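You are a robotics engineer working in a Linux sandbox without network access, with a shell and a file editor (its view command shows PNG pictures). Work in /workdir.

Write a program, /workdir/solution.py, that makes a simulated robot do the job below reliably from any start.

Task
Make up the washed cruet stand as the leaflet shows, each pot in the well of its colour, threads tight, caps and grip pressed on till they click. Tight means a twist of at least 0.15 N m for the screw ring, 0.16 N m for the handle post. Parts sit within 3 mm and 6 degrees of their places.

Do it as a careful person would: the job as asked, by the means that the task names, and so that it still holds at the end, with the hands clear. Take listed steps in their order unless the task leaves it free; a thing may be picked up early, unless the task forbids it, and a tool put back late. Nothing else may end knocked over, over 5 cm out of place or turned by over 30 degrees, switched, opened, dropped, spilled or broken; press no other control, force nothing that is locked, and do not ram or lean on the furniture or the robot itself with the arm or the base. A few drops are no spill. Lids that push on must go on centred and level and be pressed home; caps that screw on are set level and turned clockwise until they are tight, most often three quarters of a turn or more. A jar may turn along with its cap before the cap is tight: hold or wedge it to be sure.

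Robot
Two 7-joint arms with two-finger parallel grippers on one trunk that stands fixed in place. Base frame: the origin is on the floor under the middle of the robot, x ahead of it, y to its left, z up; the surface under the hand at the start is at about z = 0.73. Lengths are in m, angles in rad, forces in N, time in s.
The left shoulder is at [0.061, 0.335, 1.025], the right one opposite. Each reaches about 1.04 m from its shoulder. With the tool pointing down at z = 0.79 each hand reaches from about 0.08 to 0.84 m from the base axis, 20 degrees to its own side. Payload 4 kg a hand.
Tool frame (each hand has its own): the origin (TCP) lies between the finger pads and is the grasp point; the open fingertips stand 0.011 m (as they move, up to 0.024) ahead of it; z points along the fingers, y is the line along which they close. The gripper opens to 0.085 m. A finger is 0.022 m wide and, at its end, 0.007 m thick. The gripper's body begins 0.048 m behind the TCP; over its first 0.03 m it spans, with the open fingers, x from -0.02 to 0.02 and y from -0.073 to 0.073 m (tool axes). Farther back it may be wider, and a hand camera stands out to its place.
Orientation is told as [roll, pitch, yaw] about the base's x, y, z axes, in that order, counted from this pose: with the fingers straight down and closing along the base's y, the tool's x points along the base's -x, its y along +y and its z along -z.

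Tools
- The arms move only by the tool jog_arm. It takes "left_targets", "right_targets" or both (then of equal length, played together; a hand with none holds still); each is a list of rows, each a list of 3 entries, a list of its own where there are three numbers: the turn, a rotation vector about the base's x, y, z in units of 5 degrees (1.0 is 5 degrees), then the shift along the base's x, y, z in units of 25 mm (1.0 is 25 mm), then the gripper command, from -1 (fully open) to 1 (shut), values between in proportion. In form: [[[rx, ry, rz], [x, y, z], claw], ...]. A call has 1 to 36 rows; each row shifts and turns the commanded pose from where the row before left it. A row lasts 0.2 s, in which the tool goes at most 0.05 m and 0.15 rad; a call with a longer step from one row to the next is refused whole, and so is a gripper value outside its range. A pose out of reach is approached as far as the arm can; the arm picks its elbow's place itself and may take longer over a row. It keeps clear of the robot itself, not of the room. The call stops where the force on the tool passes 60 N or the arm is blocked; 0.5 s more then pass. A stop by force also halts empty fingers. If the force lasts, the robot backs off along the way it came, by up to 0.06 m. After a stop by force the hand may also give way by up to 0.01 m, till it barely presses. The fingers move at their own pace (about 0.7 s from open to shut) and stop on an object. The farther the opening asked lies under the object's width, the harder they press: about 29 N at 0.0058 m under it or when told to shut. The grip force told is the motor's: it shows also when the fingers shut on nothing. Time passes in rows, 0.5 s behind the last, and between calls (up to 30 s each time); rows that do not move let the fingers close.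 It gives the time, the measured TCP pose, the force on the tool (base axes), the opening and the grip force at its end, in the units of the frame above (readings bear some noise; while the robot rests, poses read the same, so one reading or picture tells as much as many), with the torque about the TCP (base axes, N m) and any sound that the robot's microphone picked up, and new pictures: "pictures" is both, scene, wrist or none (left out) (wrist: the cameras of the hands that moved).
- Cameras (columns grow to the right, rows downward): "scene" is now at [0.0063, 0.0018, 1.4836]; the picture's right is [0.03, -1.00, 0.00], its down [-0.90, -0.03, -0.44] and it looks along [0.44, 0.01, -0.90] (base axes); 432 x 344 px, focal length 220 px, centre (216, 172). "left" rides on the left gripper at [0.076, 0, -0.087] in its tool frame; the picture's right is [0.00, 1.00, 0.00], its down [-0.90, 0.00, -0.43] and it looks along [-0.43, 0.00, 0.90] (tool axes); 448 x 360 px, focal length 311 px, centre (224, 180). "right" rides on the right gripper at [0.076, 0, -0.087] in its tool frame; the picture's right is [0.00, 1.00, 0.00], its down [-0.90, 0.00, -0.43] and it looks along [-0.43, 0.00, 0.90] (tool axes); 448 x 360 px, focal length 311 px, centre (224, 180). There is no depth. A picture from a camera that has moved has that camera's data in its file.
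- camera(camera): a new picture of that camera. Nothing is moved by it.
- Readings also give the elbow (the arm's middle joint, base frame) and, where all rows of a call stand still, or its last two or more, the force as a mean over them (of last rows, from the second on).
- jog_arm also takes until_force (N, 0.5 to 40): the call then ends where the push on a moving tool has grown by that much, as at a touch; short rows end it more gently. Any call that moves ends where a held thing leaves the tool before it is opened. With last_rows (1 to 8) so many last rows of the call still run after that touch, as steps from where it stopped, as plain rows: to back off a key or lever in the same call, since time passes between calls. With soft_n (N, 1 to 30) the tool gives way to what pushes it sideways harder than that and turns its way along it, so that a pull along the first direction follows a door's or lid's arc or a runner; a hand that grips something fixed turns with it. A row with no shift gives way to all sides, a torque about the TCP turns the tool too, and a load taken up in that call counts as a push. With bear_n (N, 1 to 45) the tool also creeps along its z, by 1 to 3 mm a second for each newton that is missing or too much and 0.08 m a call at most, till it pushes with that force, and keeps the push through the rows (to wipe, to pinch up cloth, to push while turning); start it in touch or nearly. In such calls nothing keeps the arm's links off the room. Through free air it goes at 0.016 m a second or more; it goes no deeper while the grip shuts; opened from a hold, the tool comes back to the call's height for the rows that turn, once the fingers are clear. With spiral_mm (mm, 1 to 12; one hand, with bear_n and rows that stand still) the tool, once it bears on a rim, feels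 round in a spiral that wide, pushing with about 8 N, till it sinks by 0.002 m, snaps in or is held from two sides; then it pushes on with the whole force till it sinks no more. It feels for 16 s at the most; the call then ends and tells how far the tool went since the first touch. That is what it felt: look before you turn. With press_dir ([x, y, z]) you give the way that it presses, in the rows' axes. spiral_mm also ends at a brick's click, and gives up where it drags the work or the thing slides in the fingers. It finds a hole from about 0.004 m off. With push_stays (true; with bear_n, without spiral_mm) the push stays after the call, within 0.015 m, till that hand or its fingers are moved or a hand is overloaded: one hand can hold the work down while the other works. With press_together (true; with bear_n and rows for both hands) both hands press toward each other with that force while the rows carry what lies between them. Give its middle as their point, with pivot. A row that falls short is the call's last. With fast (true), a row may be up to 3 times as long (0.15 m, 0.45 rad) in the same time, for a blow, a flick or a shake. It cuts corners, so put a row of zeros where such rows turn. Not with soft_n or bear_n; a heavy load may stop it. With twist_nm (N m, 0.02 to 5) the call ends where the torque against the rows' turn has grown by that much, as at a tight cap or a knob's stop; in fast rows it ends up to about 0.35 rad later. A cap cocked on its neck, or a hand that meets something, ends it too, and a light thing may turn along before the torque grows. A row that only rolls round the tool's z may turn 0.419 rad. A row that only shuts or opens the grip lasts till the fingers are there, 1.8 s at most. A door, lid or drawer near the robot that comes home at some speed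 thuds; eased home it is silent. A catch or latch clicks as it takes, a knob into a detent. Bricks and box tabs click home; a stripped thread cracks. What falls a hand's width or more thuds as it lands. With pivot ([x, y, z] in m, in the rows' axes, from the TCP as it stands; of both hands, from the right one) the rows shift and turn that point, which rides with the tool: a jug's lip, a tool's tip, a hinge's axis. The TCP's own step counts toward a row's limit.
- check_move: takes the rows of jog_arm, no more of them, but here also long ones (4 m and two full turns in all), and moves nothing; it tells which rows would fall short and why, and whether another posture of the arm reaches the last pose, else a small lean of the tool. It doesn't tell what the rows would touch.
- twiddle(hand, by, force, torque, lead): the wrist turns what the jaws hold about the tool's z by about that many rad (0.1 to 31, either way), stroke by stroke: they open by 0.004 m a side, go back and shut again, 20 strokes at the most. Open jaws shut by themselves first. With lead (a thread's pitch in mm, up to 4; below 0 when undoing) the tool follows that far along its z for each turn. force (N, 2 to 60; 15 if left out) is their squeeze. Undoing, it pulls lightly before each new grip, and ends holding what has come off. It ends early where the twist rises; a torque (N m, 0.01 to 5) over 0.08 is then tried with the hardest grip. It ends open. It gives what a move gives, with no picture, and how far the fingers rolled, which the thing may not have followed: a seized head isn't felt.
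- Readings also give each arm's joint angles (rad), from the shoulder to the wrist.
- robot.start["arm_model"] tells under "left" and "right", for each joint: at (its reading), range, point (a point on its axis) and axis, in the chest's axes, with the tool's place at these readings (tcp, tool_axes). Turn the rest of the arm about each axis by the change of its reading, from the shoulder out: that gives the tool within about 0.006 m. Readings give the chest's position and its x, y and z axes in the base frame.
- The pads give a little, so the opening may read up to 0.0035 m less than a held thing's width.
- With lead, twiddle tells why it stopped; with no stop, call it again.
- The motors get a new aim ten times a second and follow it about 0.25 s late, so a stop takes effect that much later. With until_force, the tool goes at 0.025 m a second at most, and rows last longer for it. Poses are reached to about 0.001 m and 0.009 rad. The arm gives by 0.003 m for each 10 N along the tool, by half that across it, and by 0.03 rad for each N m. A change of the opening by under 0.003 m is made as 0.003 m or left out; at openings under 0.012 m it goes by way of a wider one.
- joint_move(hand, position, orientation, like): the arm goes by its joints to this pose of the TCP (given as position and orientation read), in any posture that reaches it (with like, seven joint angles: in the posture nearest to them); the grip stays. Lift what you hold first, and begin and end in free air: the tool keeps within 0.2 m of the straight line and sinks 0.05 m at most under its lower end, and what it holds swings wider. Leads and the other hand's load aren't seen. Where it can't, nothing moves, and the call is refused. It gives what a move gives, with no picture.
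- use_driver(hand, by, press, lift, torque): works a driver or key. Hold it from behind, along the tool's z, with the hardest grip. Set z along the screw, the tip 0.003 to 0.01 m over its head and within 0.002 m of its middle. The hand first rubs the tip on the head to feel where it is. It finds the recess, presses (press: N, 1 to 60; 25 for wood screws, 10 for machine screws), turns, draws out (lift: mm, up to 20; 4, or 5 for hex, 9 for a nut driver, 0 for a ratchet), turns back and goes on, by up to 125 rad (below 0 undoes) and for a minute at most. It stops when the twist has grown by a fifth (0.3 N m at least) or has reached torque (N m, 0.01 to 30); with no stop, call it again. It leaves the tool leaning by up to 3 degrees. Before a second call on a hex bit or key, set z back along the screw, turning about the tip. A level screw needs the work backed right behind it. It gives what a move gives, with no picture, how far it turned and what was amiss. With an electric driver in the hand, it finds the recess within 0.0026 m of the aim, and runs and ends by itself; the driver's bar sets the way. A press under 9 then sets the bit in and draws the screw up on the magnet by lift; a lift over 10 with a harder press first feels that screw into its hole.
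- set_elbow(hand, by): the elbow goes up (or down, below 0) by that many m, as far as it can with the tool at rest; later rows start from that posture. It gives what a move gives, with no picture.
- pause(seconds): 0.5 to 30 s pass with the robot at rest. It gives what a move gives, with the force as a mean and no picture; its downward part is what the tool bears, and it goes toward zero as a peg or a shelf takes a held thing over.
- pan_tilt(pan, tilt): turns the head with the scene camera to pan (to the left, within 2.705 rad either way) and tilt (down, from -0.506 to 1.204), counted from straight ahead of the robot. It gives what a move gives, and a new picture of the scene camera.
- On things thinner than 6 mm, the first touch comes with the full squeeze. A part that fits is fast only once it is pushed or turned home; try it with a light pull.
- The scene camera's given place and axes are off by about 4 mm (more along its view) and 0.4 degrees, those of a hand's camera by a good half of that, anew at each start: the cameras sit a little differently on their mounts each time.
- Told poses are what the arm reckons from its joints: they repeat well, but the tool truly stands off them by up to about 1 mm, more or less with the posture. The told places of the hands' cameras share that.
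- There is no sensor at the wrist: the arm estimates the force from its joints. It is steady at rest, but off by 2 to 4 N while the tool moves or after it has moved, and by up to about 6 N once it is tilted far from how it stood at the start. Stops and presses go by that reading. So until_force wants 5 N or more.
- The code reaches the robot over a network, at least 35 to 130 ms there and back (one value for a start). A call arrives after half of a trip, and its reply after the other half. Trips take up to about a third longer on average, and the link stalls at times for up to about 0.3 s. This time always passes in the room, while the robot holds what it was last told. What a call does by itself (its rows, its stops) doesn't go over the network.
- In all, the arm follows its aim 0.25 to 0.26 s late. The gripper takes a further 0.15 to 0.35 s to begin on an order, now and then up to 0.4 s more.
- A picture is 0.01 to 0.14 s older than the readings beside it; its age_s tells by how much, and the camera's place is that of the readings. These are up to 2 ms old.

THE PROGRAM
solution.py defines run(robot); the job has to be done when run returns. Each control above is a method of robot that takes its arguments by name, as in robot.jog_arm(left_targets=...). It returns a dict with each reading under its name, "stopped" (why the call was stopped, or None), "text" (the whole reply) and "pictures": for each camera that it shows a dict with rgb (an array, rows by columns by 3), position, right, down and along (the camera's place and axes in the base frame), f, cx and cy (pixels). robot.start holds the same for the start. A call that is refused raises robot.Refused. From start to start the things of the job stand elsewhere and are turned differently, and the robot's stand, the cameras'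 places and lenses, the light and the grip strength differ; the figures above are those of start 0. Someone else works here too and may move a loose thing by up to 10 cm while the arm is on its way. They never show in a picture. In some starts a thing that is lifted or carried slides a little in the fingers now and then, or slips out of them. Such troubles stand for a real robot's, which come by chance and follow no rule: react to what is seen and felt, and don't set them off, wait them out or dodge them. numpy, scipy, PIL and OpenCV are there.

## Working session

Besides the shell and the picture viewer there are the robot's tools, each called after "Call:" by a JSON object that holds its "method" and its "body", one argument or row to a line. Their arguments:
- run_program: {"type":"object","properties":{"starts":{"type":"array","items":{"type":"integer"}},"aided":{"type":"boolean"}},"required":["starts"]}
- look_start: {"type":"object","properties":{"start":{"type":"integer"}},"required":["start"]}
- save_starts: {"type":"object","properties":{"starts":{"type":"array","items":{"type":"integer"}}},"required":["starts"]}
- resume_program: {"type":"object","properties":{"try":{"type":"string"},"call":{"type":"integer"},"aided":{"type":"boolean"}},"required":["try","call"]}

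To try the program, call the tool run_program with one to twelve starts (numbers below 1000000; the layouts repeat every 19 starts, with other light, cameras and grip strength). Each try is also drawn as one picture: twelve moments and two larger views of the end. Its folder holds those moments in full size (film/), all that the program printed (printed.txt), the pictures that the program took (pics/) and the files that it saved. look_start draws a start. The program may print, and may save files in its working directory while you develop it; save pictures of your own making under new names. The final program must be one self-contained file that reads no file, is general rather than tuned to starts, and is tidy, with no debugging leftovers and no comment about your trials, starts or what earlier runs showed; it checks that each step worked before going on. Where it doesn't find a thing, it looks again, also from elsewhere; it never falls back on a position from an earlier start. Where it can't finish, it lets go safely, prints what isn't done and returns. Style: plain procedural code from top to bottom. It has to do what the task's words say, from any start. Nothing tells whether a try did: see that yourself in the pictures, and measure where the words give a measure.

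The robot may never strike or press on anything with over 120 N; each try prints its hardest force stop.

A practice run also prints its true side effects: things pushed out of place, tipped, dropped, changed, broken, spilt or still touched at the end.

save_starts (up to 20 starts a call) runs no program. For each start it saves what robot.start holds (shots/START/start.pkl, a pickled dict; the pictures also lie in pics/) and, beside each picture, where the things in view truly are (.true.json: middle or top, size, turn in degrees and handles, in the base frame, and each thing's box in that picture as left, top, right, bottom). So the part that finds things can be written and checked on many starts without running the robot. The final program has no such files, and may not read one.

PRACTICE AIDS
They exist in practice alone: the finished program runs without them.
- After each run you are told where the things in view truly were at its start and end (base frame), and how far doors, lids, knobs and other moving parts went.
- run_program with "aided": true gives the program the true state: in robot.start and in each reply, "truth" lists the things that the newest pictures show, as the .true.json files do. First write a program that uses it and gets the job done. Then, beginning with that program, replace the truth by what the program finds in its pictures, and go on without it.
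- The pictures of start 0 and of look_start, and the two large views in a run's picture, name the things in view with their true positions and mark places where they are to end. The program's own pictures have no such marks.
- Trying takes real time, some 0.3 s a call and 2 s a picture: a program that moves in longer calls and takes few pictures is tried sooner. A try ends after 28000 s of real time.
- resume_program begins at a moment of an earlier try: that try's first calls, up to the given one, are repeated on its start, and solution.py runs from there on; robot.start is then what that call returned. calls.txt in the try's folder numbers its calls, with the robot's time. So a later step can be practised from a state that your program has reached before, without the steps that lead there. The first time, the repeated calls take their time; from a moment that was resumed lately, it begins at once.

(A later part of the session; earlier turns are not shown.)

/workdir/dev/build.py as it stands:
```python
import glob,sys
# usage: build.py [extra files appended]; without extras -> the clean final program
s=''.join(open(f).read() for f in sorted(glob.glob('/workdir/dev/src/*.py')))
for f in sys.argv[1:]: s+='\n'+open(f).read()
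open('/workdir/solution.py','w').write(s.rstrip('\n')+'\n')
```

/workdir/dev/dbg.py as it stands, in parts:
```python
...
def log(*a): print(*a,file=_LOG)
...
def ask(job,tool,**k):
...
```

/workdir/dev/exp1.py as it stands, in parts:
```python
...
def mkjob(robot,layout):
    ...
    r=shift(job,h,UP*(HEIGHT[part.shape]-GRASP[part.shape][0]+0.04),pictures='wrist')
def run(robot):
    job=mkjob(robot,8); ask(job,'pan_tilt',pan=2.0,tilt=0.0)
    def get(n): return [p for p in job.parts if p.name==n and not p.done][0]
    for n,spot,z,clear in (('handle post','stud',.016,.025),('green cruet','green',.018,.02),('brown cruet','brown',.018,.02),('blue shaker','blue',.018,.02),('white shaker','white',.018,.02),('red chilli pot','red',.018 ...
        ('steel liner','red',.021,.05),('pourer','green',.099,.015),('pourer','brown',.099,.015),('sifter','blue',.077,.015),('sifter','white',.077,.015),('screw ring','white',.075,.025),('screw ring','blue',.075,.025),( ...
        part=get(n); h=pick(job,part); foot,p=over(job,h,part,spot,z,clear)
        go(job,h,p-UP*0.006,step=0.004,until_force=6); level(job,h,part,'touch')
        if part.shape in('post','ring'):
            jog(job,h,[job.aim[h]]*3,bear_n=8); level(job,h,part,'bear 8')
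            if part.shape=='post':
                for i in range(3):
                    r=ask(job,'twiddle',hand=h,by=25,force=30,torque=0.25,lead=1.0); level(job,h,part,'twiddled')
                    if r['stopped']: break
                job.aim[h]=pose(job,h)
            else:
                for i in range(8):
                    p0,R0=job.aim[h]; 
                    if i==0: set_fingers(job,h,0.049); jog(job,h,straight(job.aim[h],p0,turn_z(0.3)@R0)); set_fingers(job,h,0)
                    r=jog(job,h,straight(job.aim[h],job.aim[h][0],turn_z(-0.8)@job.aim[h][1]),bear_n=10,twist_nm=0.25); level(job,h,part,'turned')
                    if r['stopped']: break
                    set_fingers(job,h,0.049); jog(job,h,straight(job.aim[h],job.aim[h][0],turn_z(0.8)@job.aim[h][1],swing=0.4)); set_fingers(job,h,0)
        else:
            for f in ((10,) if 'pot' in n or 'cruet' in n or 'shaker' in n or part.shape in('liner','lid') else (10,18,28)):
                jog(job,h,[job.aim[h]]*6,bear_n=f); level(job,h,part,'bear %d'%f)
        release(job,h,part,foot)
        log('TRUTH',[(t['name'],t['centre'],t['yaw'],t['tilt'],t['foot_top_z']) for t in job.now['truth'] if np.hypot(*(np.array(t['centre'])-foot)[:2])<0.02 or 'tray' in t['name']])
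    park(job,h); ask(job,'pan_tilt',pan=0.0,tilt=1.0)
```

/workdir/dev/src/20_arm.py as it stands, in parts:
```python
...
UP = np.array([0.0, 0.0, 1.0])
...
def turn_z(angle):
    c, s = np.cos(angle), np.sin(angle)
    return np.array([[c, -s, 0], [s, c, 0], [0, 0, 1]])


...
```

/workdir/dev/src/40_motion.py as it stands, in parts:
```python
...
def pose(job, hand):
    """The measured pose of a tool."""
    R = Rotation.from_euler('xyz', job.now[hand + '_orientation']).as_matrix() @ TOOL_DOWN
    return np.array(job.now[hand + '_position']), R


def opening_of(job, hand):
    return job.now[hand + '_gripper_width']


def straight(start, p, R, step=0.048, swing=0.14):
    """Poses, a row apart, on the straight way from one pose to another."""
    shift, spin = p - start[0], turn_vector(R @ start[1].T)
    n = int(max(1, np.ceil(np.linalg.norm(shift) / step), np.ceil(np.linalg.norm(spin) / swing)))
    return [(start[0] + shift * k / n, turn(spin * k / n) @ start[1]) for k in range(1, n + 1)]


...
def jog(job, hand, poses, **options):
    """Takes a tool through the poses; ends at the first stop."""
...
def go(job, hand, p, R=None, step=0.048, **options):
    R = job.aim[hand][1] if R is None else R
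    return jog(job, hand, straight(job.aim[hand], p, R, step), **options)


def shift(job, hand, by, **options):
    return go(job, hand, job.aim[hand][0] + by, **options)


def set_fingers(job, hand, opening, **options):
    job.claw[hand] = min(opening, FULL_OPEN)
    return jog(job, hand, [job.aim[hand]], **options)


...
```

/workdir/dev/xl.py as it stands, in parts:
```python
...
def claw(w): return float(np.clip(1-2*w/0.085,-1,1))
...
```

```bash
cd /workdir; sed -e 's/ q\[[^]]*\]//' runs/009_start8/out.txt | sed -n '136,$p' | awk '{ if ($0 ~ /^   #/ && $0 !~ /\{/ && $0 !~ /\[\x27/) next; print }' | grep -v "pictures" | sed -e "s/stopped in row \([0-9]*\) ([a-z]* hand): the force on the tool changed by as much as was asked/STOP\1/" -e "s/('cruet tray', //" | cut -c1-330
```

```text
PLACE steel liner room 0.025 tcp home z 0.8220
   #100 385s  l n14 p[0.3802 -0.1135 0.824] o[0.0 0.002 -2.091] F[1.7 -0.4 0.7] M[0.02 0.06 0.04] w43.2 {'until_force': 6} ['STOP14']
   touch foot z mm 23.0
   #101 386s  l n6 p[0.3804 -0.1142 0.8234] o[0.003 0.0 -2.091] F[0.4 1.0 8.6] M[0.07 0.05 0.06] w43.2 {'bear_n': 10} 
   bear 10 foot z mm 22.4
TRUTH [[0.422, -0.011, 0.755], -91.0, 0, [0.738, 0.772]), ('red chilli pot', [0.38, -0.114, 0.778], -1.0, 0, [0.756, 0.8]), ('steel liner', [0.38, -0.114, 0.787], 41.0, 0, [0.761, 0.813])]
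PICK pourer left room 0.012
PLACE pourer room 0.048 tcp home z 0.8678
   #110 402s  l n6 p[0.4599 -0.0956 0.8693] o[0.003 0.0 -2.094] F[1.2 -1.4 -0.7] M[0.04 0.17 0.04] w24.8 {'until_force': 6} ['STOP6']
   touch foot z mm 100.5
   #111 404s  l n6 p[0.46 -0.0957 0.869] o[0.009 -0.002 -2.094] F[-0.2 0.3 10.4] M[0.1 0.31 0.05] w24.8 {'bear_n': 10} 
   bear 10 foot z mm 100.2
   #112 406s  l n6 p[0.4604 -0.0961 0.8689] o[0.01 -0.002 -2.094] F[-1.8 2.3 18.1] M[0.19 0.39 0.03] w24.8 {'bear_n': 18} 
   bear 18 foot z mm 100.1
   #113 408s  l n6 p[0.4609 -0.0964 0.8687] o[0.014 -0.003 -2.095] F[-3.4 3.7 28.2] M[0.25 0.44 0.05] w25.2 {'bear_n': 28} 
   bear 28 foot z mm 99.9
TRUTH [[0.422, -0.011, 0.755], -91.0, 0, [0.738, 0.772]), ('pourer', [0.461, -0.096, 0.852], -87.0, 0, [0.836, 0.868]), ('green cruet', [0.461, -0.097, 0.801], 70.0, 0, [0.756, 0.846])]
PICK pourer left room 0.169
PLACE pourer room 0.048 tcp home z 0.8703
   #123 426s  l n6 p[0.4601 0.0749 0.8789] o[-0.002 -0.002 -2.094] F[1.7 -1.0 -0.5] M[0.18 0.24 -0.1] w25.2 {'until_force': 6} ['STOP4']
   touch foot z mm 107.6
   #124 428s  l n6 p[0.4618 0.0742 0.8694] o[0.003 0.0 -2.094] F[2.0 -0.8 1.8] M[-0.11 -0.05 -0.17] w25.2 {'bear_n': 10} 
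   bear 10 foot z mm 98.1
   #125 430s  l n6 p[0.4625 0.0739 0.8689] o[0.01 0.0 -2.094] F[-0.7 1.5 17.8] M[0.0 -0.02 -0.05] w25.2 {'bear_n': 18} 
   bear 18 foot z mm 97.6
   #126 432s  l n6 p[0.4629 0.0735 0.8688] o[0.012 0.002 -2.094] F[-2.9 3.2 27.1] M[0.06 0.05 -0.06] w25.2 {'bear_n': 28} 
   bear 28 foot z mm 97.5
TRUTH [[0.422, -0.011, 0.755], -91.0, 0, [0.738, 0.772]), ('brown cruet', [0.463, 0.074, 0.801], 77.0, 0, [0.756, 0.846]), ('pourer', [0.463, 0.074, 0.852], 74.0, 0, [0.836, 0.868])]
PICK sifter right room 0.015
PLACE sifter room 0.020 tcp home z 0.8457
   #138 454s  r n6 p[0.3809 0.0282 0.8459] o[0.0 0.002 -2.273] F[-0.8 0.3 -1.0] M[0.08 -0.15 0.06] w31.3 {'until_force': 6} ['STOP6']
   touch foot z mm 77.2
   #139 456s  r n6 p[0.3814 0.0288 0.8458] o[0.0 0.007 -2.272] F[-2.9 -2.0 9.9] M[0.03 -0.19 0.03] w31.3 {'bear_n': 10} 
   bear 10 foot z mm 77.1
   #140 458s  r n6 p[0.3818 0.0291 0.8456] o[0.005 0.011 -2.272] F[-2.6 -3.4 16.9] M[0.04 -0.29 0.05] w31.3 {'bear_n': 18} 
   bear 18 foot z mm 76.9
   #141 460s  r n6 p[0.3824 0.0294 0.8451] o[0.01 0.012 -2.272] F[-4.7 -5.6 28.3] M[-0.2 -0.36 0.0] w31.3 {'bear_n': 28} 
   bear 28 foot z mm 76.4
TRUTH [[0.422, -0.011, 0.755], -91.0, 0, [0.738, 0.772]), ('sifter', [0.382, 0.028, 0.822], -8.0, 0, [0.815, 0.83]), ('blue shaker', [0.382, 0.029, 0.789], -151.0, 0, [0.756, 0.822])]
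PICK sifter right room 0.109
PLACE sifter room 0.023 tcp home z 0.8460
   #151 480s  r n6 p[0.382 0.0981 0.8461] o[0.0 0.0 -2.269] F[0.2 1.5 -1.0] M[-0.2 0.02 0.04] w31.3 {'until_force': 6} ['STOP6']
   touch foot z mm 77.1
   #152 482s  r n6 p[0.3822 0.0988 0.8458] o[0.007 0.004 -2.271] F[0.3 -2.6 9.6] M[-0.25 -0.02 0.08] w31.0 {'bear_n': 10} 
   bear 10 foot z mm 76.8
   #153 484s  r n6 p[0.3822 0.099 0.8456] o[0.003 0.009 -2.271] F[-0.4 -2.4 17.2] M[-0.21 -0.02 0.05] w31.0 {'bear_n': 18} 
   bear 18 foot z mm 76.6
   #154 485s  r n6 p[0.383 0.0996 0.8454] o[0.01 0.011 -2.271] F[-2.4 -5.3 28.0] M[-0.43 -0.16 0.09] w31.0 {'bear_n': 28} 
   bear 28 foot z mm 76.4
TRUTH [[0.422, -0.011, 0.755], -91.0, 0, [0.738, 0.772]), ('white shaker', [0.383, 0.099, 0.789], 94.0, 0, [0.756, 0.822]), ('sifter', [0.383, 0.099, 0.822], -121.0, 0, [0.815, 0.83])]
PICK screw ring right room 0.065
PLACE screw ring room 0.017 tcp home z 0.8393
   #164 503s  r n8 p[0.3795 0.099 0.8562] o[0.0 0.0 -2.264] F[0.1 0.7 -1.2] M[0.02 -0.06 0.01] w42.1 {'until_force': 6} ['STOP5']
   touch foot z mm 91.9
   #165 504s  r n3 p[0.3806 0.0997 0.8558] o[0.007 0.009 -2.264] F[0.5 -1.6 9.1] M[0.01 -0.08 0.05] w42.1 {'bear_n': 8} 
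   bear 8 foot z mm 91.5
   #169 510s  r n6 p[0.381 0.0984 0.8485] o[-0.004 0.002 -2.77] F[-0.4 -3.9 7.1] M[0.26 -0.74 0.04] w41.8 {'bear_n': 10, 'twist_nm': 0.25} 
   turned foot z mm 84.2
   #173 517s  r n6 p[0.3813 0.0988 0.8431] o[0.004 0.003 -2.766] F[1.6 -1.8 9.4] M[-0.13 -0.19 0.01] w41.8 {'bear_n': 10, 'twist_nm': 0.25} 
   turned foot z mm 78.8
   #177 523s  r n6 p[0.3817 0.0987 0.8365] o[0.002 0.007 -2.771] F[1.2 -3.9 8.9] M[0.09 -0.36 -0.04] w41.0 {'bear_n': 10, 'twist_nm': 0.25} 
   turned foot z mm 72.2
   #181 530s  r n6 p[0.3817 0.0985 0.8295] o[-0.002 0.003 -2.768] F[2.2 -4.3 9.0] M[0.47 -0.12 0.1] w41.0 {'bear_n': 10, 'twist_nm': 0.25} 
   turned foot z mm 65.2
   #185 536s  r n6 p[0.382 0.0984 0.8236] o[-0.002 0.005 -2.766] F[2.4 -4.4 9.0] M[0.18 -0.02 -0.01] w41.0 {'bear_n': 10, 'twist_nm': 0.25} 
   turned foot z mm 59.3
   #189 543s  r n6 p[0.3823 0.0986 0.817] o[-0.004 0.007 -2.765] F[2.4 -3.5 10.2] M[0.12 0.01 0.09] w41.0 {'bear_n': 10, 'twist_nm': 0.25} 
   turned foot z mm 52.7
   #193 550s  r n6 p[0.3822 0.0985 0.8107] o[0.0 0.009 -2.767] F[3.1 -2.2 8.6] M[-0.09 0.1 0.16] w40.7 {'bear_n': 10, 'twist_nm': 0.25} 
   turned foot z mm 46.4
   #197 556s  r n6 p[0.3819 0.0989 0.8055] o[-0.005 0.003 -2.763] F[2.4 -3.8 9.9] M[0.3 -0.11 0.22] w41.0 {'bear_n': 10, 'twist_nm': 0.25} 
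   turned foot z mm 41.2
TRUTH [[0.422, -0.01, 0.755], -91.0, 0, [0.738, 0.772]), ('white shaker', [0.383, 0.098, 0.789], 16.0, 0, [0.756, 0.822]), ('sifter', [0.383, 0.098, 0.822], 160.0, 0, [0.815, 0.83]), ('screw ring', [0.383, 0.098, 0.828], -78.0, 0, [0.818, 0.837])]
PICK screw ring right room 0.013
PLACE screw ring room 0.012 tcp home z 0.8400
   #210 581s  r n8 p[0.3806 0.0284 0.8464] o[0.0 0.002 -2.618] F[0.0 -1.3 1.0] M[0.29 -0.09 -0.04] w41.0 {'until_force': 6} ['STOP7']
   touch foot z mm 81.4
   #211 582s  r n3 p[0.3809 0.0287 0.8462] o[0.002 0.004 -2.618] F[-0.4 -2.2 7.6] M[0.15 -0.05 0.0] w41.0 {'bear_n': 8} 
   bear 8 foot z mm 81.2
   #215 589s  r n6 p[0.3806 0.0291 0.8419] o[-0.005 0.007 -3.114] F[-1.7 -2.3 10.5] M[0.07 0.02 0.1] w42.1 {'bear_n': 10, 'twist_nm': 0.25} 
   turned foot z mm 76.9
   #219 595s  r n6 p[0.3804 0.0288 0.8358] o[-0.007 0.005 -3.115] F[0.7 -1.4 10.4] M[-0.03 0.18 0.03] w40.3 {'bear_n': 10, 'twist_nm': 0.25} 
   turned foot z mm 70.8
   #223 601s  r n6 p[0.3807 0.0281 0.8301] o[-0.002 0.005 -2.569] F[2.4 -1.0 -0.2] M[0.23 0.29 0.05] w41.8 {'bear_n': 10, 'twist_nm': 0.25} ['stopped in row 4 (right hand): the torque grew by the amount asked; the commanded pose is now the measured one']
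   turned foot z mm 65.1
TRUTH [[0.422, -0.01, 0.755], -91.0, 0, [0.738, 0.772]), ('sifter', [0.381, 0.028, 0.822], -5.0, 0, [0.815, 0.83]), ('blue shaker', [0.381, 0.028, 0.789], -148.0, 0, [0.756, 0.822]), ('screw ring', [0.381, 0.028, 0.829], 79.0, 0, [0.819, 0.838])]
PICK dust cap left room 0.014
PLACE dust cap room 0.050 tcp home z 0.8717
   #234 625s  l n13 p[0.4602 -0.0953 0.883] o[0.003 -0.005 -1.918] F[1.5 -2.4 -1.8] M[0.1 0.23 -0.24] w33.8 {'until_force': 6} ['STOP11']
   touch foot z mm 106.3
   #235 627s  l n6 p[0.4606 -0.0956 0.8752] o[0.007 -0.005 -1.918] F[-0.2 -1.3 10.0] M[0.2 -0.03 -0.01] w33.8 {'bear_n': 10} 
   bear 10 foot z mm 98.5
   #236 628s  l n6 p[0.461 -0.0957 0.8742] o[0.01 -0.005 -1.918] F[-0.4 -0.3 17.1] M[0.36 0.03 0.06] w33.8 {'bear_n': 18} ['heard: snap']
   bear 18 foot z mm 97.5
   #237 630s  l n6 p[0.4611 -0.0969 0.866] o[0.007 -0.007 -1.923] F[-1.9 0.2 24.3] M[0.35 0.31 0.06] w33.5 {'bear_n': 28} 
   bear 28 foot z mm 89.3
TRUTH [[0.422, -0.01, 0.755], -91.0, 0, [0.738, 0.772]), ('green cruet', [0.461, -0.096, 0.801], 71.0, 0, [0.756, 0.846]), ('dust cap', [0.461, -0.096, 0.855], -144.0, 0, [0.836, 0.874])]
PICK dust cap left room 0.223
PLACE dust cap room 0.037 tcp home z 0.8716
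   #247 649s  l n13 p[0.4607 0.075 0.8834] o[0.004 -0.002 -1.92] F[1.7 -0.3 -3.0] M[-0.1 0.18 0.05] w33.5 {'until_force': 6} ['STOP11']
   touch foot z mm 106.8
   #248 651s  l n6 p[0.4611 0.0746 0.8752] o[0.009 0.0 -1.918] F[0.7 1.3 9.4] M[0.07 0.09 0.09] w33.5 {'bear_n': 10} 
   bear 10 foot z mm 98.6
   #249 653s  l n6 p[0.462 0.0747 0.8742] o[0.009 0.0 -1.918] F[-0.8 2.2 18.5] M[0.0 0.29 0.07] w33.5 {'bear_n': 18} ['heard: snap']
   bear 18 foot z mm 97.6
   #250 654s  l n6 p[0.4621 0.0741 0.8727] o[0.012 -0.002 -1.92] F[-2.0 3.1 26.8] M[-0.06 0.35 0.11] w33.5 {'bear_n': 28} 
   bear 28 foot z mm 96.1
TRUTH [[0.422, -0.011, 0.755], -91.0, 0, [0.738, 0.772]), ('brown cruet', [0.462, 0.074, 0.801], 77.0, 0, [0.756, 0.846]), ('pourer', [0.462, 0.074, 0.852], 75.0, 0, [0.836, 0.868]), ('dust cap', [0.462, 0.074, 0.855], 99.0, 0, [0.836, 0.874])]
PICK wooden grip right room 0.200
PLACE wooden grip room 0.138 tcp home z 0.9274
   #262 677s  r n7 p[0.4602 -0.0103 0.9402] o[0.002 -0.003 1.742] F[0.3 -1.6 -1.7] M[0.36 0.13 -0.07] w33.5 {'until_force': 6} ['STOP4']
   touch foot z mm 163.8
   #263 679s  r n6 p[0.4613 -0.0101 0.9305] o[-0.005 -0.007 1.742] F[-0.2 -1.1 10.7] M[0.05 0.04 -0.04] w33.5 {'bear_n': 10} 
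   bear 10 foot z mm 154.1
   #264 681s  r n6 p[0.4616 -0.0107 0.9281] o[-0.007 -0.007 1.738] F[-2.6 -3.6 16.7] M[-0.02 -0.01 -0.05] w33.5 {'bear_n': 18} ['heard: snap']
   bear 18 foot z mm 151.7
   #265 683s  r n6 p[0.4613 -0.0085 0.9115] o[-0.008 -0.01 1.74] F[-1.0 -0.8 17.2] M[-0.07 0.27 -0.01] w33.1 {'bear_n': 28} 
   bear 28 foot z mm 135.1
TRUTH [[0.422, -0.01, 0.755], -91.0, 0, [0.738, 0.772])]
PICK red lid left room 0.038
PLACE red lid room 0.023 tcp home z 0.8438
   #277 708s  l n6 p[0.381 -0.1138 0.8456] o[-0.002 -0.003 -2.1] F[0.9 -1.2 1.0] M[0.18 0.21 -0.02] w15.8 {'until_force': 6} ['STOP6']
   touch foot z mm 67.8
   #278 710s  l n6 p[0.3813 -0.1144 0.8454] o[0.002 -0.005 -2.099] F[0.5 -0.3 8.9] M[0.22 0.17 -0.01] w15.8 {'bear_n': 10} 
   bear 10 foot z mm 67.6
TRUTH [[0.422, -0.01, 0.755], -91.0, 0, [0.738, 0.772]), ('red chilli pot', [0.38, -0.114, 0.778], -1.0, 0, [0.756, 0.8]), ('steel liner', [0.38, -0.114, 0.787], 41.0, 0, [0.761, 0.813]), ('red lid', [0.381, -0.114, 0.82], -143.0, 0, [0.806, 0.834])]
PICK yellow cap right room 0.028
PLACE yellow cap room 0.012 tcp home z 0.8289
   #291 739s  r n7 p[0.3805 -0.0394 0.8316] o[-0.003 -0.002 -0.52] F[-0.6 -0.4 -0.3] M[0.19 -0.04 -0.02] w36.7 {'until_force': 6} ['heard: snap', 'STOP7']
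   touch foot z mm 68.7
   #292 741s  r n6 p[0.3807 -0.0388 0.8309] o[0.0 -0.002 -0.52] F[-0.8 -0.8 9.6] M[0.22 0.13 0.02] w36.7 {'bear_n': 10} 
   bear 10 foot z mm 68.0
   #293 742s  r n6 p[0.3813 -0.0389 0.829] o[0.002 -0.003 -0.52] F[-2.8 -0.9 16.7] M[0.03 0.0 0.01] w36.4 {'bear_n': 18} 
   bear 18 foot z mm 66.1
   #294 744s  r n6 p[0.3815 -0.0386 0.821] o[0.004 -0.007 -0.522] F[-2.7 -4.5 23.0] M[0.17 -0.11 0.07] w36.0 {'bear_n': 28} 
   bear 28 foot z mm 58.1
TRUTH [[0.422, -0.01, 0.755], -91.0, 0, [0.738, 0.772]), ('yellow toothpick pot', [0.381, -0.04, 0.786], 175.0, 0, [0.756, 0.816]), ('yellow cap', [0.381, -0.04, 0.814], -62.0, 0, [0.806, 0.821])]
   #300 757s pan_tilt  {'pan': 0.0, 'tilt': 1.0} 
```

View /workdir/runs/009_start8/film.png

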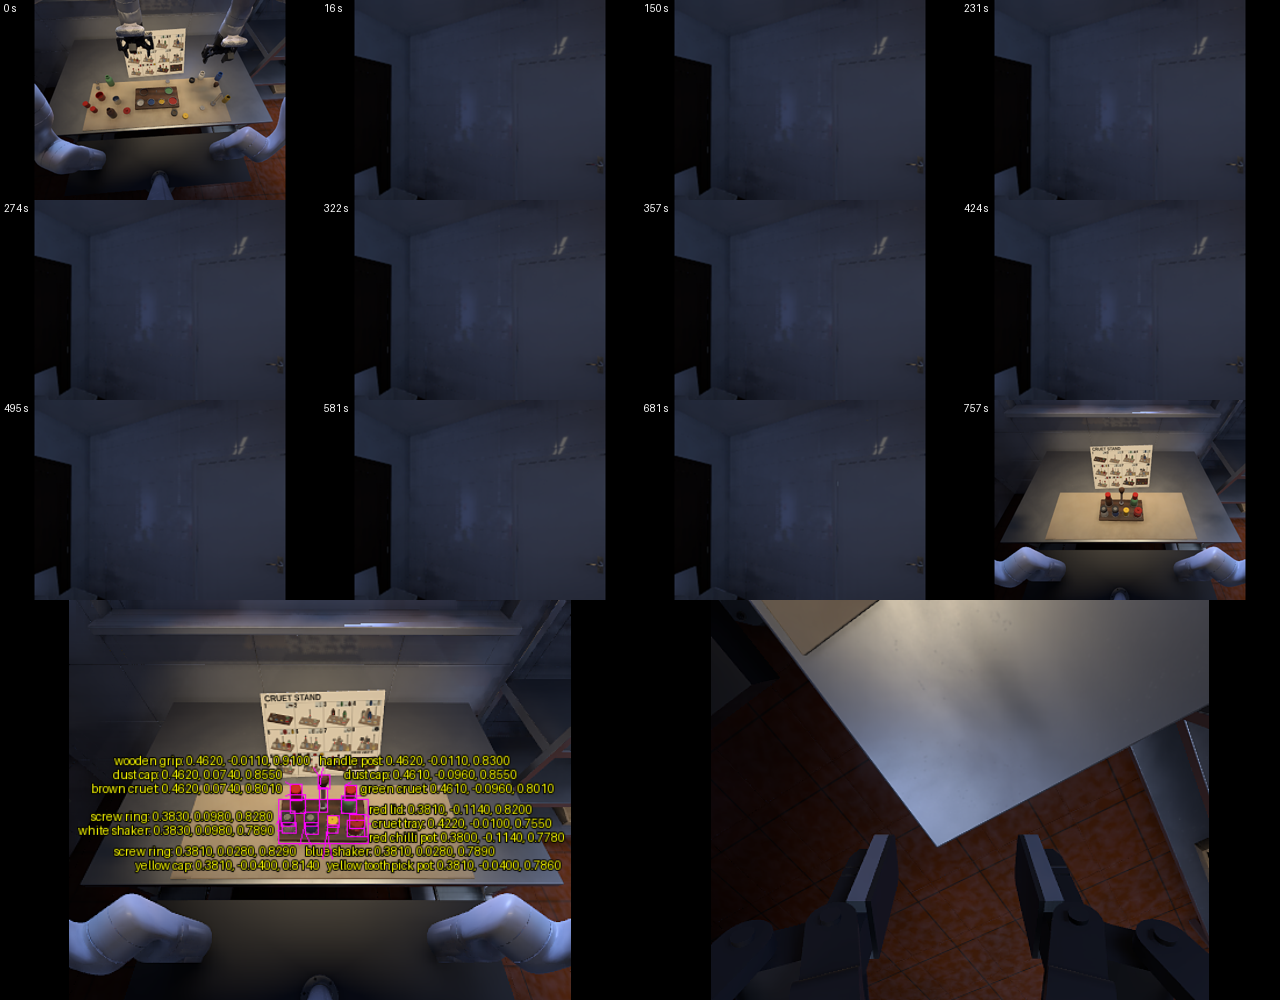

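```bash
cd /workdir; cat runs/009_start8/printed.txt | head -20; grep -E "^   #(1[3-6]|16[2-9]|17[0-7]|21[0-9]|22[0-5]) " runs/009_start8/out.txt | cut -c1-260; python3 - <<'E'
import pickle
f=open('runs/009_start8/pics.pkl','rb'); L=[]
while True:
    try: L.append(pickle.load(f))
    except EOFError: break
print([(x['n'],x['cam']) for x in L])
for x in L:
    if x['n'] in (163,199,209,225,17):
        print(x['n'],[t for t in x['truth'] if t['name'] in('screw ring','white shaker','blue shaker','handle post')])
E
```

```text
   #13 89s twiddle r n0 p[0.4609 -0.0097 0.8884] o[0.002 -0.012 0.349] F[0.1 0.4 -1.3] M[0.0 -0.01 -0.04] w22.7 q[1.1 0.7 0.7 1.5 -0.5 1.1 -3.1] {'by': 25, 'force': 30, 'torque': 0.25, 'lead': 1.0} ['fingers rolled: 13.963', 'strokes: 5']
   #14 150s twiddle r n0 p[0.4655 -0.0073 0.8867] o[-0.001 -0.009 0.342] F[-0.3 -0.5 -0.5] M[0.35 -0.12 -0.01] w22.7 q[1.1 0.7 0.7 1.5 -0.5 1.1 -3.1] {'by': 25, 'force': 30, 'torque': 0.25, 'lead': 1.0} ['fingers rolled: 12.566', 'strokes: 5']
   #15 206s twiddle r n0 p[0.462 -0.011 0.8882] o[0.0 0.008 -3.135] F[-0.9 -0.6 0.2] M[0.25 -0.1 0.0] w23.8 q[0.7 0.6 -0.0 1.5 0.0 1.0 -0.7] {'by': 25, 'force': 30, 'torque': 0.25, 'lead': 1.0} ['fingers rolled: 6.405', 'strokes: 5', 'stopped: it turns too har
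   #16 207s  r n1 p[0.462 -0.011 0.8882] o[0.0 0.008 -3.135] F[-0.8 -0.6 0.3] M[0.24 -0.08 0.0] w23.8 q[0.7 0.6 -0.0 1.5 0.0 1.0 -0.7]  
   #162 500s  r n14 p[0.3796 0.0983 0.9569] o[0.003 0.0 -2.265] F[-0.9 0.0 -2.1] M[0.01 -0.24 0.05] w42.1 q[0.9 0.6 -0.1 1.3 0.1 1.2 -0.1]  
   #163 501s  r n2 p[0.3792 0.0981 0.864] o[0.0 0.0 -2.264] F[0.4 0.4 -2.6] M[0.13 0.09 0.03] w42.1 q[0.9 0.7 -0.1 1.4 0.1 1.0 -0.1] {'pictures': 'wrist'} 
   #164 503s  r n8 p[0.3795 0.099 0.8562] o[0.0 0.0 -2.264] F[0.1 0.7 -1.2] M[0.02 -0.06 0.01] w42.1 q[0.9 0.7 -0.1 1.5 0.1 1.0 -0.1] {'until_force': 6} ['stopped in row 5 (right hand): the force on the tool changed by as much as was asked']
   #165 504s  r n3 p[0.3806 0.0997 0.8558] o[0.007 0.009 -2.264] F[0.5 -1.6 9.1] M[0.01 -0.08 0.05] w42.1 q[0.9 0.7 -0.1 1.5 0.1 1.0 -0.1] {'bear_n': 8} 
   #166 506s  r n1 p[0.3805 0.0995 0.8554] o[0.007 0.007 -2.264] F[0.2 -0.4 -2.1] M[0.12 -0.07 -0.01] w49.0 q[0.9 0.7 -0.1 1.5 0.1 1.0 -0.1]  
   #167 507s  r n3 p[0.3797 0.0983 0.8489] o[0.001 -0.002 -1.967] F[0.8 -0.4 -1.1] M[0.16 0.01 0.01] w49.0 q[0.8 0.7 -0.2 1.5 0.1 1.0 0.1]  
   #168 508s  r n1 p[0.38 0.0982 0.8498] o[0.005 -0.002 -1.969] F[0.1 -2.0 0.7] M[0.21 -0.26 0.05] w41.8 q[0.8 0.7 -0.2 1.5 0.1 1.0 0.1]  
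   #169 510s  r n6 p[0.381 0.0984 0.8485] o[-0.004 0.002 -2.77] F[-0.4 -3.9 7.1] M[0.26 -0.74 0.04] w41.8 q[0.9 0.7 0.0 1.5 -0.0 0.9 -0.5] {'bear_n': 10, 'twist_nm': 0.25} 
   #170 512s  r n1 p[0.3808 0.0983 0.8486] o[-0.002 0.002 -2.768] F[-1.6 -0.4 -2.7] M[0.18 -0.45 0.11] w49.7 q[0.9 0.7 0.0 1.5 -0.0 0.9 -0.5]  
   #171 513s  r n2 p[0.3803 0.0985 0.8434] o[-0.002 0.0 -1.969] F[1.2 0.7 -2.9] M[-0.01 0.17 0.04] w49.7 q[0.6 0.8 -0.6 1.5 0.5 1.0 -0.1]  
   #172 515s  r n1 p[0.3805 0.0985 0.8439] o[0.007 -0.003 -1.968] F[1.5 -1.4 -0.7] M[0.09 -0.3 0.1] w41.8 q[0.6 0.8 -0.5 1.5 0.5 1.0 -0.1]  
   #173 517s  r n6 p[0.3813 0.0988 0.8431] o[0.004 0.003 -2.766] F[1.6 -1.8 9.4] M[-0.13 -0.19 0.01] w41.8 q[0.7 0.8 -0.3 1.5 0.3 1.0 -0.8] {'bear_n': 10, 'twist_nm': 0.25} 
   #174 518s  r n1 p[0.3811 0.0988 0.8432] o[0.004 0.005 -2.766] F[-0.7 1.5 0.2] M[-0.15 -0.11 0.0] w49.0 q[0.7 0.8 -0.3 1.5 0.3 1.0 -0.8]  
   #175 520s  r n3 p[0.3799 0.0982 0.8364] o[0.002 -0.002 -1.964] F[-0.7 -0.2 -2.4] M[0.24 -0.15 0.05] w49.0 q[0.5 0.9 -0.7 1.5 0.6 1.1 -0.2]  
   #176 522s  r n1 p[0.3808 0.0984 0.8374] o[0.006 0.0 -1.969] F[1.8 -0.9 -0.8] M[0.08 -0.3 -0.03] w41.8 q[0.5 0.9 -0.7 1.5 0.6 1.1 -0.2]  
   #177 523s  r n6 p[0.3817 0.0987 0.8365] o[0.002 0.007 -2.771] F[1.2 -3.9 8.9] M[0.09 -0.36 -0.04] w41.0 q[0.6 0.8 -0.5 1.5 0.5 1.0 -0.9] {'bear_n': 10, 'twist_nm': 0.25} 
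   #210 581s  r n8 p[0.3806 0.0284 0.8464] o[0.0 0.002 -2.618] F[0.0 -1.3 1.0] M[0.29 -0.09 -0.04] w41.0 q[0.8 0.6 -0.0 1.7 0.0 0.8 -0.3] {'until_force': 6} ['stopped in row 7 (right hand): the force on the tool changed by as much as was asked']
   #211 582s  r n3 p[0.3809 0.0287 0.8462] o[0.002 0.004 -2.618] F[-0.4 -2.2 7.6] M[0.15 -0.05 0.0] w41.0 q[0.8 0.6 -0.0 1.7 0.0 0.8 -0.3] {'bear_n': 8} 
   #212 584s  r n1 p[0.3809 0.0286 0.8462] o[0.0 0.002 -2.618] F[-0.4 -0.6 0.6] M[0.24 -0.07 -0.05] w49.3 q[0.8 0.6 -0.0 1.7 0.0 0.8 -0.3]  
   #213 585s  r n3 p[0.3796 0.0285 0.8421] o[0.002 0.002 -2.32] F[-0.4 0.8 -1.1] M[0.04 -0.11 0.11] w49.3 q[0.8 0.6 -0.1 1.7 0.1 0.8 -0.1]  
   #214 587s  r n1 p[0.3799 0.0283 0.8423] o[0.002 0.002 -2.321] F[-0.3 0.6 -1.7] M[0.08 -0.1 0.1] w42.1 q[0.8 0.6 -0.1 1.7 0.1 0.8 -0.1]  
   #215 589s  r n6 p[0.3806 0.0291 0.8419] o[-0.005 0.007 -3.114] F[-1.7 -2.3 10.5] M[0.07 0.02 0.1] w42.1 q[0.9 0.6 0.1 1.7 -0.1 0.8 -0.7] {'bear_n': 10, 'twist_nm': 0.25} 
   #216 590s  r n1 p[0.3805 0.029 0.8419] o[-0.004 0.007 -3.114] F[-0.2 -0.5 -1.8] M[0.23 0.06 0.07] w49.0 q[0.9 0.6 0.1 1.7 -0.1 0.8 -0.7]  
   #217 592s  r n2 p[0.3802 0.0283 0.8359] o[-0.004 0.004 -2.316] F[-0.4 -1.5 -1.0] M[0.44 -0.08 0.07] w49.0 q[0.5 0.7 -0.5 1.7 0.4 0.9 -0.4]  
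   #218 594s  r n1 p[0.3805 0.0282 0.8362] o[-0.002 0.003 -2.318] F[1.7 -0.8 -0.7] M[0.17 0.03 0.04] w40.3 q[0.5 0.7 -0.5 1.7 0.4 0.9 -0.4]  
   #219 595s  r n6 p[0.3804 0.0288 0.8358] o[-0.007 0.005 -3.115] F[0.7 -1.4 10.4] M[-0.03 0.18 0.03] w40.3 q[0.7 0.7 -0.3 1.7 0.2 0.8 -1.0] {'bear_n': 10, 'twist_nm': 0.25} 
   #220 597s  r n1 p[0.3802 0.0285 0.8358] o[-0.005 0.004 -3.115] F[0.8 1.2 -0.9] M[-0.03 0.08 0.0] w49.7 q[0.7 0.7 -0.3 1.7 0.2 0.8 -1.0]  
   #221 598s  r n3 p[0.3799 0.0292 0.8298] o[0.0 0.003 -2.316] F[1.3 -0.4 -2.5] M[0.29 0.14 -0.07] w49.7 q[0.5 0.7 -0.5 1.7 0.5 0.9 -0.4]  
   #222 600s  r n1 p[0.3802 0.0281 0.8304] o[0.002 0.007 -2.319] F[2.4 0.4 -1.0] M[0.18 -0.15 -0.16] w41.8 q[0.5 0.7 -0.5 1.7 0.5 0.9 -0.4]  
   #223 601s  r n6 p[0.3807 0.0281 0.8301] o[-0.002 0.005 -2.569] F[2.4 -1.0 -0.2] M[0.23 0.29 0.05] w41.8 q[0.6 0.7 -0.4 1.7 0.4 0.8 -0.6] {'bear_n': 10, 'twist_nm': 0.25} ['stopped in row 4 (right hand): the torque grew by the amount asked; the commanded pos
   #224 603s  r n1 p[0.3807 0.0281 0.8301] o[-0.002 0.005 -2.571] F[2.4 -0.9 -0.6] M[0.18 0.29 0.05] w49.7 q[0.6 0.7 -0.4 1.7 0.4 0.8 -0.6]  
   #225 604s  r n2 p[0.3812 0.0286 0.8849] o[-0.002 0.007 -2.571] F[0.0 1.1 -0.7] M[-0.09 0.06 -0.1] w49.7 q[0.5 0.6 -0.5 1.6 0.3 1.0 -0.6] {'pictures': 'wrist'} 
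[(1, 'scene'), (10, 'right'), (17, 'right'), (25, 'left'), (29, 'left'), (36, 'left'), (40, 'left'), (49, 'right'), (53, 'right'), (59, 'right'), (63, 'right'), (72, 'left'), (76, 'left'), (86, 'right'), (90, 'right'), (99, 'left'), (103, 'left'), (109, 'left'), (115, 'left'), (122, 'left'), (128, 'left'), (137, 'right'), (143, 'right'), (150, 'right'), (156, 'right'), (163, 'right'), (202, 'right'), (209, 'right'), (225, 'right'), (233, 'left'), (239, 'left'), (246, 'left'), (252, 'left'), (261, 'right'), (267, 'right'), (276, 'left'), (280, 'left'), (290, 'right'), (296, 'right'), (300, 'scene')]
17 [{'name': 'screw ring', 'centre': [0.55, -0.277, 0.748], 'size': [0.041, 0.041, 0.02], 'yaw': -87.0, 'tilt': 0, 'foot_top_z': [0.738, 0.757]}, {'name': 'screw ring', 'centre': [0.302, -0.116, 0.748], 'size': [0.041, 0.041, 0.02], 'yaw': 175.0, 'tilt': 0, 'foot_top_z': [0.738, 0.757]}, {'name': 'handle post', 'centre': [0.462, -0.011, 0.83], 'size': [0.029, 0.029, 0.147], 'yaw': -39.0, 'tilt': 0, 'foot_top_z': [0.756, 0.903]}]
163 [{'name': 'white shaker', 'centre': [0.383, 0.099, 0.789], 'size': [0.04, 0.04, 0.066], 'yaw': 94.0, 'tilt': 0, 'foot_top_z': [0.756, 0.822]}, {'name': 'blue shaker', 'centre': [0.382, 0.029, 0.789], 'size': [0.04, 0.04, 0.066], 'yaw': -151.0, 'tilt': 0, 'foot_top_z': [0.756, 0.822]}, {'name': 'screw ring', 'centre': [0.379, 0.098, 0.848], 'size': [0.041, 0.041, 0.02], 'yaw': -87.0, 'tilt': 0, 'foot_top_z': [0.838, 0.857]}, {'name': 'screw ring', 'centre': [0.302, -0.116, 0.748], 'size': [0.041, 0.041, 0.02], 'yaw': 175.0, 'tilt': 0, 'foot_top_z': [0.738, 0.757]}, {'name': 'handle post', 'centre': [0.462, -0.011, 0.83], 'size': [0.029, 0.029, 0.147], 'yaw': -39.0, 'tilt': 0, 'foot_top_z': [0.756, 0.903]}]
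209 [{'name': 'white shaker', 'centre': [0.383, 0.098, 0.789], 'size': [0.04, 0.04, 0.066], 'yaw': 16.0, 'tilt': 0, 'foot_top_z': [0.756, 0.822]}, {'name': 'blue shaker', 'centre': [0.382, 0.029, 0.789], 'size': [0.04, 0.04, 0.066], 'yaw': -151.0, 'tilt': 0, 'foot_top_z': [0.756, 0.822]}, {'name': 'screw ring', 'centre': [0.383, 0.098, 0.828], 'size': [0.041, 0.041, 0.02], 'yaw': -78.0, 'tilt': 0, 'foot_top_z': [0.818, 0.837]}, {'name': 'screw ring', 'centre': [0.38, 0.029, 0.848], 'size': [0.041, 0.041, 0.02], 'yaw': -176.0, 'tilt': 0, 'foot_top_z': [0.838, 0.858]}, {'name': 'handle post', 'centre': [0.462, -0.011, 0.83], 'size': [0.029, 0.029, 0.147], 'yaw': -39.0, 'tilt': 0, 'foot_top_z': [0.756, 0.903]}]
225 [{'name': 'white shaker', 'centre': [0.383, 0.098, 0.789], 'size': [0.04, 0.04, 0.066], 'yaw': 16.0, 'tilt': 0, 'foot_top_z': [0.756, 0.822]}, {'name': 'blue shaker', 'centre': [0.381, 0.028, 0.789], 'size': [0.04, 0.04, 0.066], 'yaw': -148.0, 'tilt': 0, 'foot_top_z': [0.756, 0.822]}, {'name': 'screw ring', 'centre': [0.383, 0.098, 0.828], 'size': [0.041, 0.041, 0.02], 'yaw': -78.0, 'tilt': 0, 'foot_top_z': [0.818, 0.837]}, {'name': 'screw ring', 'centre': [0.381, 0.028, 0.829], 'size': [0.041, 0.041, 0.02], 'yaw': 79.0, 'tilt': 0, 'foot_top_z': [0.819, 0.838]}, {'name': 'handle post', 'centre': [0.462, -0.011, 0.83], 'size': [0.029, 0.029, 0.147], 'yaw': -39.0, 'tilt': 0, 'foot_top_z': [0.756, 0.903]}]
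```

```bash
cd /workdir
sed -n 160,166p runs/009_start8/calls.txt | cut -c1-200
cat > dev/exp2.py <<'E'
def tr(job,names=('screw ring','white shaker','cruet tray')):
    log('TRUTH',[(t['name'],t['centre'],t['yaw'],t['tilt'],t['foot_top_z']) for t in job.now['truth'] if t['name'] in names and t['centre'][1]>-0.05])
def run(robot):
    job=mkjob(robot,8); h='right'; job.claw[h]=0
    go(job,h,np.array([0.3828,0.0988,0.864])); go(job,h,np.array([0.3828,0.0988,0.835]),step=0.004,until_force=6,pictures='wrist'); tr(job)
    for i in range(9):
        r=ask(job,'twiddle',hand=h,by=2.0,force=30,torque=0.25,lead=2.0)
        job.aim[h]=pose(job,h); job.claw[h]=opening_of(job,h)
        jog(job,h,[job.aim[h]],pictures='wrist'); tr(job)
        if 'stopped' in r['text']: break
    shift(job,h,UP*0.08,pictures='wrist'); tr(job)
E
python3 - <<'E'
s=open('/workdir/dev/exp1.py').read()
open('/workdir/dev/expbase.py','w').write(s[:s.index('def run(')])
E
python3 dev/build.py dev/dbg.py dev/expbase.py dev/exp2.py
```

```text
160 495.4 s jog_arm
161 496.8 s jog_arm
162 500.3 s jog_arm
163 501.4 s jog_arm
164 502.9 s jog_arm
165 504.1 s jog_arm
166 505.8 s jog_arm
```

Call:
{"method": "resume_program", "body": {
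  "try": "009_start8",
  "call": 163,
  "aided": true
}}

```text
start 8: the program ran to its end; ended at 692 s after 21 calls; force stops 0; side effects: none; picture: runs/010_start8/film.png
truly, at the start (base frame, m): cruet tray middle [0.42, -0.01, 0.755], turned -90.0 degrees; brown cruet middle [0.315, 0.272, 0.783], turned 72.0 degrees; pourer middle [0.522, 0.399, 0.754], turned -87.0 degrees; green cruet middle [0.559, 0.313, 0.783], turned 70.0 degrees; pourer middle [0.57, 0.413, 0.754], turned 76.0 degrees; white shaker middle [0.57, -0.344, 0.771], turned 82.0 degrees; sifter middle [0.55, -0.097, 0.745], turned -11.0 degrees; blue shaker middle [0.555, -0.469, 0.771], turned -163.0 degrees; sifter middle [0.324, -0.302, 0.745], turned -122.0 degrees; red chilli pot middle [0.446, 0.365, 0.76], turned -1.0 degrees; steel liner middle [0.407, 0.252, 0.764], turned 81.0 degrees; red lid middle [0.337, 0.187, 0.752], turned -112.0 degrees; yellow toothpick pot middle [0.368, -0.466, 0.768], turned -106.0 degrees; dust cap middle [0.392, 0.449, 0.757], turned -107.0 degrees; dust cap middle [0.353, 0.395, 0.757], turned 98.0 degrees; screw ring middle [0.55, -0.277, 0.748], turned -87.0 degrees
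truly, at the end (base frame, m): cruet tray middle [0.422, -0.011, 0.755], turned -91.0 degrees; brown cruet middle [0.463, 0.074, 0.801], turned 77.0 degrees; green cruet middle [0.461, -0.096, 0.801], turned 70.0 degrees; pourer middle [0.463, 0.074, 0.852], turned 74.0 degrees; white shaker middle [0.383, 0.099, 0.789], turned -80.0 degrees; sifter middle [0.382, 0.029, 0.822], turned -8.0 degrees; blue shaker middle [0.382, 0.029, 0.789], turned -151.0 degrees; sifter middle [0.383, 0.099, 0.822], turned 65.0 degrees; red chilli pot middle [0.38, -0.114, 0.778], turned -1.0 degrees; steel liner middle [0.38, -0.114, 0.787], turned 41.0 degrees; red lid middle [0.337, 0.187, 0.752], turned -112.0 degrees; yellow toothpick pot middle [0.381, -0.04, 0.786], turned 173.0 degrees; dust cap middle [0.353, 0.395, 0.757], turned 98.0 degrees; screw ring middle [0.383, 0.099, 0.828], turned -43.0 degrees; handle post middle [0.462, -0.011, 0.83], turned -39.0 degrees; beige prep board middle [0.4, -0.01, 0.734], turned -90.0 degrees
```

```bash
cd /workdir; sed -e 's/ q\[[^]]*\]//' runs/010_start8/out.txt | grep -v "pictures" | sed -e "s/('cruet tray', //" | cut -c1-330
```

```text
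   #1 502s  r n1 p[0.3832 0.0988 0.8639] o[0.0 0.0 -2.264] F[-1.5 0.4 -3.1] M[0.07 -0.3 0.03] w42.1  
TRUTH [[0.422, -0.011, 0.755], -91.0, 0, [0.738, 0.772]), ('white shaker', [0.383, 0.099, 0.789], 94.0, 0, [0.756, 0.822]), ('screw ring', [0.383, 0.099, 0.829], -87.0, 0, [0.819, 0.839])]
   #3 512s twiddle r n0 p[0.3825 0.099 0.8447] o[0.0 0.001 2.014] F[-1.7 1.7 -1.3] M[-0.15 -0.38 0.16] w61.9 {'by': 2.0, 'force': 30, 'torque': 0.25, 'lead': 2.0} ['fingers rolled: 2.007', 'strokes: 2']
TRUTH [[0.422, -0.011, 0.755], -91.0, 0, [0.738, 0.772]), ('white shaker', [0.383, 0.099, 0.789], 1.0, 0, [0.756, 0.822]), ('screw ring', [0.383, 0.099, 0.829], 158.0, 0, [0.819, 0.839])]
   #5 529s twiddle r n0 p[0.3822 0.0985 0.8459] o[0.002 0.003 1.072] F[-0.2 0.0 -1.0] M[0.11 0.03 0.01] w61.9 {'by': 2.0, 'force': 30, 'torque': 0.25, 'lead': 2.0} ['fingers rolled: 2.007', 'strokes: 2']
TRUTH [[0.422, -0.011, 0.755], -91.0, 0, [0.738, 0.772]), ('white shaker', [0.383, 0.098, 0.789], -85.0, 0, [0.756, 0.822]), ('screw ring', [0.383, 0.098, 0.829], 44.0, 0, [0.819, 0.839])]
   #7 553s twiddle r n0 p[0.3823 0.099 0.8461] o[0.0 -0.002 1.18] F[0.4 -0.9 -1.2] M[0.3 0.0 -0.08] w61.9 {'by': 2.0, 'force': 30, 'torque': 0.25, 'lead': 2.0} ['fingers rolled: 2.007', 'strokes: 2']
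TRUTH [[0.422, -0.011, 0.755], -91.0, 0, [0.738, 0.772]), ('white shaker', [0.382, 0.098, 0.789], 163.0, 0, [0.756, 0.822]), ('screw ring', [0.382, 0.098, 0.829], -71.0, 0, [0.819, 0.839])]
   #9 577s twiddle r n0 p[0.3827 0.0989 0.8459] o[-0.01 -0.005 1.295] F[1.6 -0.1 -0.9] M[0.36 0.2 0.1] w61.9 {'by': 2.0, 'force': 30, 'torque': 0.25, 'lead': 2.0} ['fingers rolled: 2.007', 'strokes: 3']
TRUTH [[0.422, -0.011, 0.755], -91.0, 0, [0.738, 0.772]), ('white shaker', [0.382, 0.098, 0.789], 53.0, 0, [0.756, 0.822]), ('screw ring', [0.382, 0.098, 0.829], 175.0, 0, [0.819, 0.839])]
   #11 601s twiddle r n0 p[0.3814 0.0983 0.8459] o[-0.016 -0.005 1.412] F[-1.8 1.6 0.1] M[-0.18 -0.37 -0.11] w62.6 {'by': 2.0, 'force': 30, 'torque': 0.25, 'lead': 2.0} ['fingers rolled: 2.007', 'strokes: 3']
TRUTH [[0.422, -0.011, 0.755], -91.0, 0, [0.738, 0.772]), ('white shaker', [0.382, 0.097, 0.789], -60.0, 0, [0.756, 0.822]), ('screw ring', [0.382, 0.097, 0.829], 60.0, 0, [0.819, 0.839])]
   #13 626s twiddle r n0 p[0.3817 0.0988 0.846] o[-0.021 0.0 1.517] F[-0.3 -0.1 -1.9] M[0.19 -0.1 -0.06] w61.6 {'by': 2.0, 'force': 30, 'torque': 0.25, 'lead': 2.0} ['fingers rolled: 2.007', 'strokes: 3']
TRUTH [[0.422, -0.011, 0.755], -91.0, 0, [0.738, 0.772]), ('white shaker', [0.382, 0.098, 0.789], -172.0, 0, [0.756, 0.822]), ('screw ring', [0.382, 0.098, 0.829], -55.0, 0, [0.819, 0.839])]
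   #15 650s twiddle r n0 p[0.3814 0.0986 0.8469] o[-0.033 -0.004 1.632] F[-0.1 -1.8 -0.4] M[0.47 -0.1 0.06] w61.6 {'by': 2.0, 'force': 30, 'torque': 0.25, 'lead': 2.0} ['fingers rolled: 2.007', 'strokes: 3']
TRUTH [[0.422, -0.011, 0.755], -91.0, 0, [0.738, 0.772]), ('white shaker', [0.382, 0.098, 0.789], 86.0, 0, [0.756, 0.822]), ('screw ring', [0.382, 0.098, 0.829], -171.0, 0, [0.819, 0.839])]
   #17 666s twiddle r n0 p[0.3812 0.0985 0.8474] o[-0.024 -0.033 0.682] F[0.8 -1.3 -1.0] M[0.43 0.13 0.12] w62.3 {'by': 2.0, 'force': 30, 'torque': 0.25, 'lead': 2.0} ['fingers rolled: 2.007', 'strokes: 2']
TRUTH [[0.422, -0.011, 0.755], -91.0, 0, [0.738, 0.772]), ('white shaker', [0.382, 0.098, 0.789], 13.0, 0, [0.756, 0.822]), ('screw ring', [0.382, 0.098, 0.829], 73.0, 0, [0.819, 0.838])]
   #19 690s twiddle r n0 p[0.3813 0.0976 0.8476] o[-0.026 -0.025 0.79] F[0.0 1.1 -4.3] M[-0.03 0.13 -0.07] w61.2 {'by': 2.0, 'force': 30, 'torque': 0.25, 'lead': 2.0} ['fingers rolled: 2.007', 'strokes: 2']
TRUTH [[0.422, -0.011, 0.755], -91.0, 0, [0.738, 0.772]), ('white shaker', [0.383, 0.099, 0.789], -80.0, 0, [0.756, 0.822]), ('screw ring', [0.383, 0.099, 0.828], -43.0, 0, [0.819, 0.838])]
TRUTH [[0.422, -0.011, 0.755], -91.0, 0, [0.738, 0.772]), ('white shaker', [0.383, 0.099, 0.789], -80.0, 0, [0.756, 0.822]), ('screw ring', [0.383, 0.099, 0.828], -43.0, 0, [0.819, 0.838])]
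```

```bash
cd /workdir; cat > dev/exp2.py <<'E'
def tr(job,names=('screw ring','white shaker')):
    T={t['name']:t for t in job.now['truth'] if t['name'] in names and t['centre'][1]>0.06}
    a,b=T.get('screw ring'),T.get('white shaker')
    if a and b: log('TRUTH ring',a['centre'],a['foot_top_z'],a['yaw'],a['tilt'],'shaker',b['yaw'],'REL',(b['yaw']-a['yaw']-181)%360)
def stroke(job,h,f,by):
    p,R=job.aim[h]
    poses=[(p,R)]*3+straight((p,R),p,turn_z(-by)@R,swing=0.1)
    jog(job,h,poses,bear_n=f,pictures='wrist'); tr(job)
    shift(job,h,UP*0.0006*f); job.aim[h]=pose(job,h)
def run(robot):
    job=mkjob(robot,8); h='right'; job.claw[h]=0
    go(job,h,np.array([0.3828,0.0988,0.864])); go(job,h,np.array([0.3828,0.0988,0.835]),step=0.004,until_force=6,pictures='wrist'); tr(job)
    z=job.aim[h][0][2]; R0=job.aim[h][1]; c=lambda z:np.array([0.3828,0.0988,z])
    for i,f in enumerate((10,10,10,10,10,10,16)):
        set_fingers(job,h,0.049); jog(job,h,straight(job.aim[h],c(z+0.002),turn_z(0.8)@R0,swing=0.4)); job.aim[h]=pose(job,h); go(job,h,c(z)); set_fingers(job,h,0)
        stroke(job,h,f,1.6)
    set_fingers(job,h,0.049); go(job,h,c(z+0.035),turn_z(0.5)@R0); set_fingers(job,h,0.024)
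    for f in (20,30,44,44):
        go(job,h,c(z+0.03),turn_z(0.5)@R0); job.aim[h]=pose(job,h); go(job,h,c(z+0.005),step=0.004,until_force=6)
        stroke(job,h,f,0.8); shift(job,h,UP*0.01)
    shift(job,h,UP*0.05,pictures='wrist'); tr(job)
E
python3 dev/build.py dev/dbg.py dev/expbase.py dev/exp2.py
```

```text
(no output)
```

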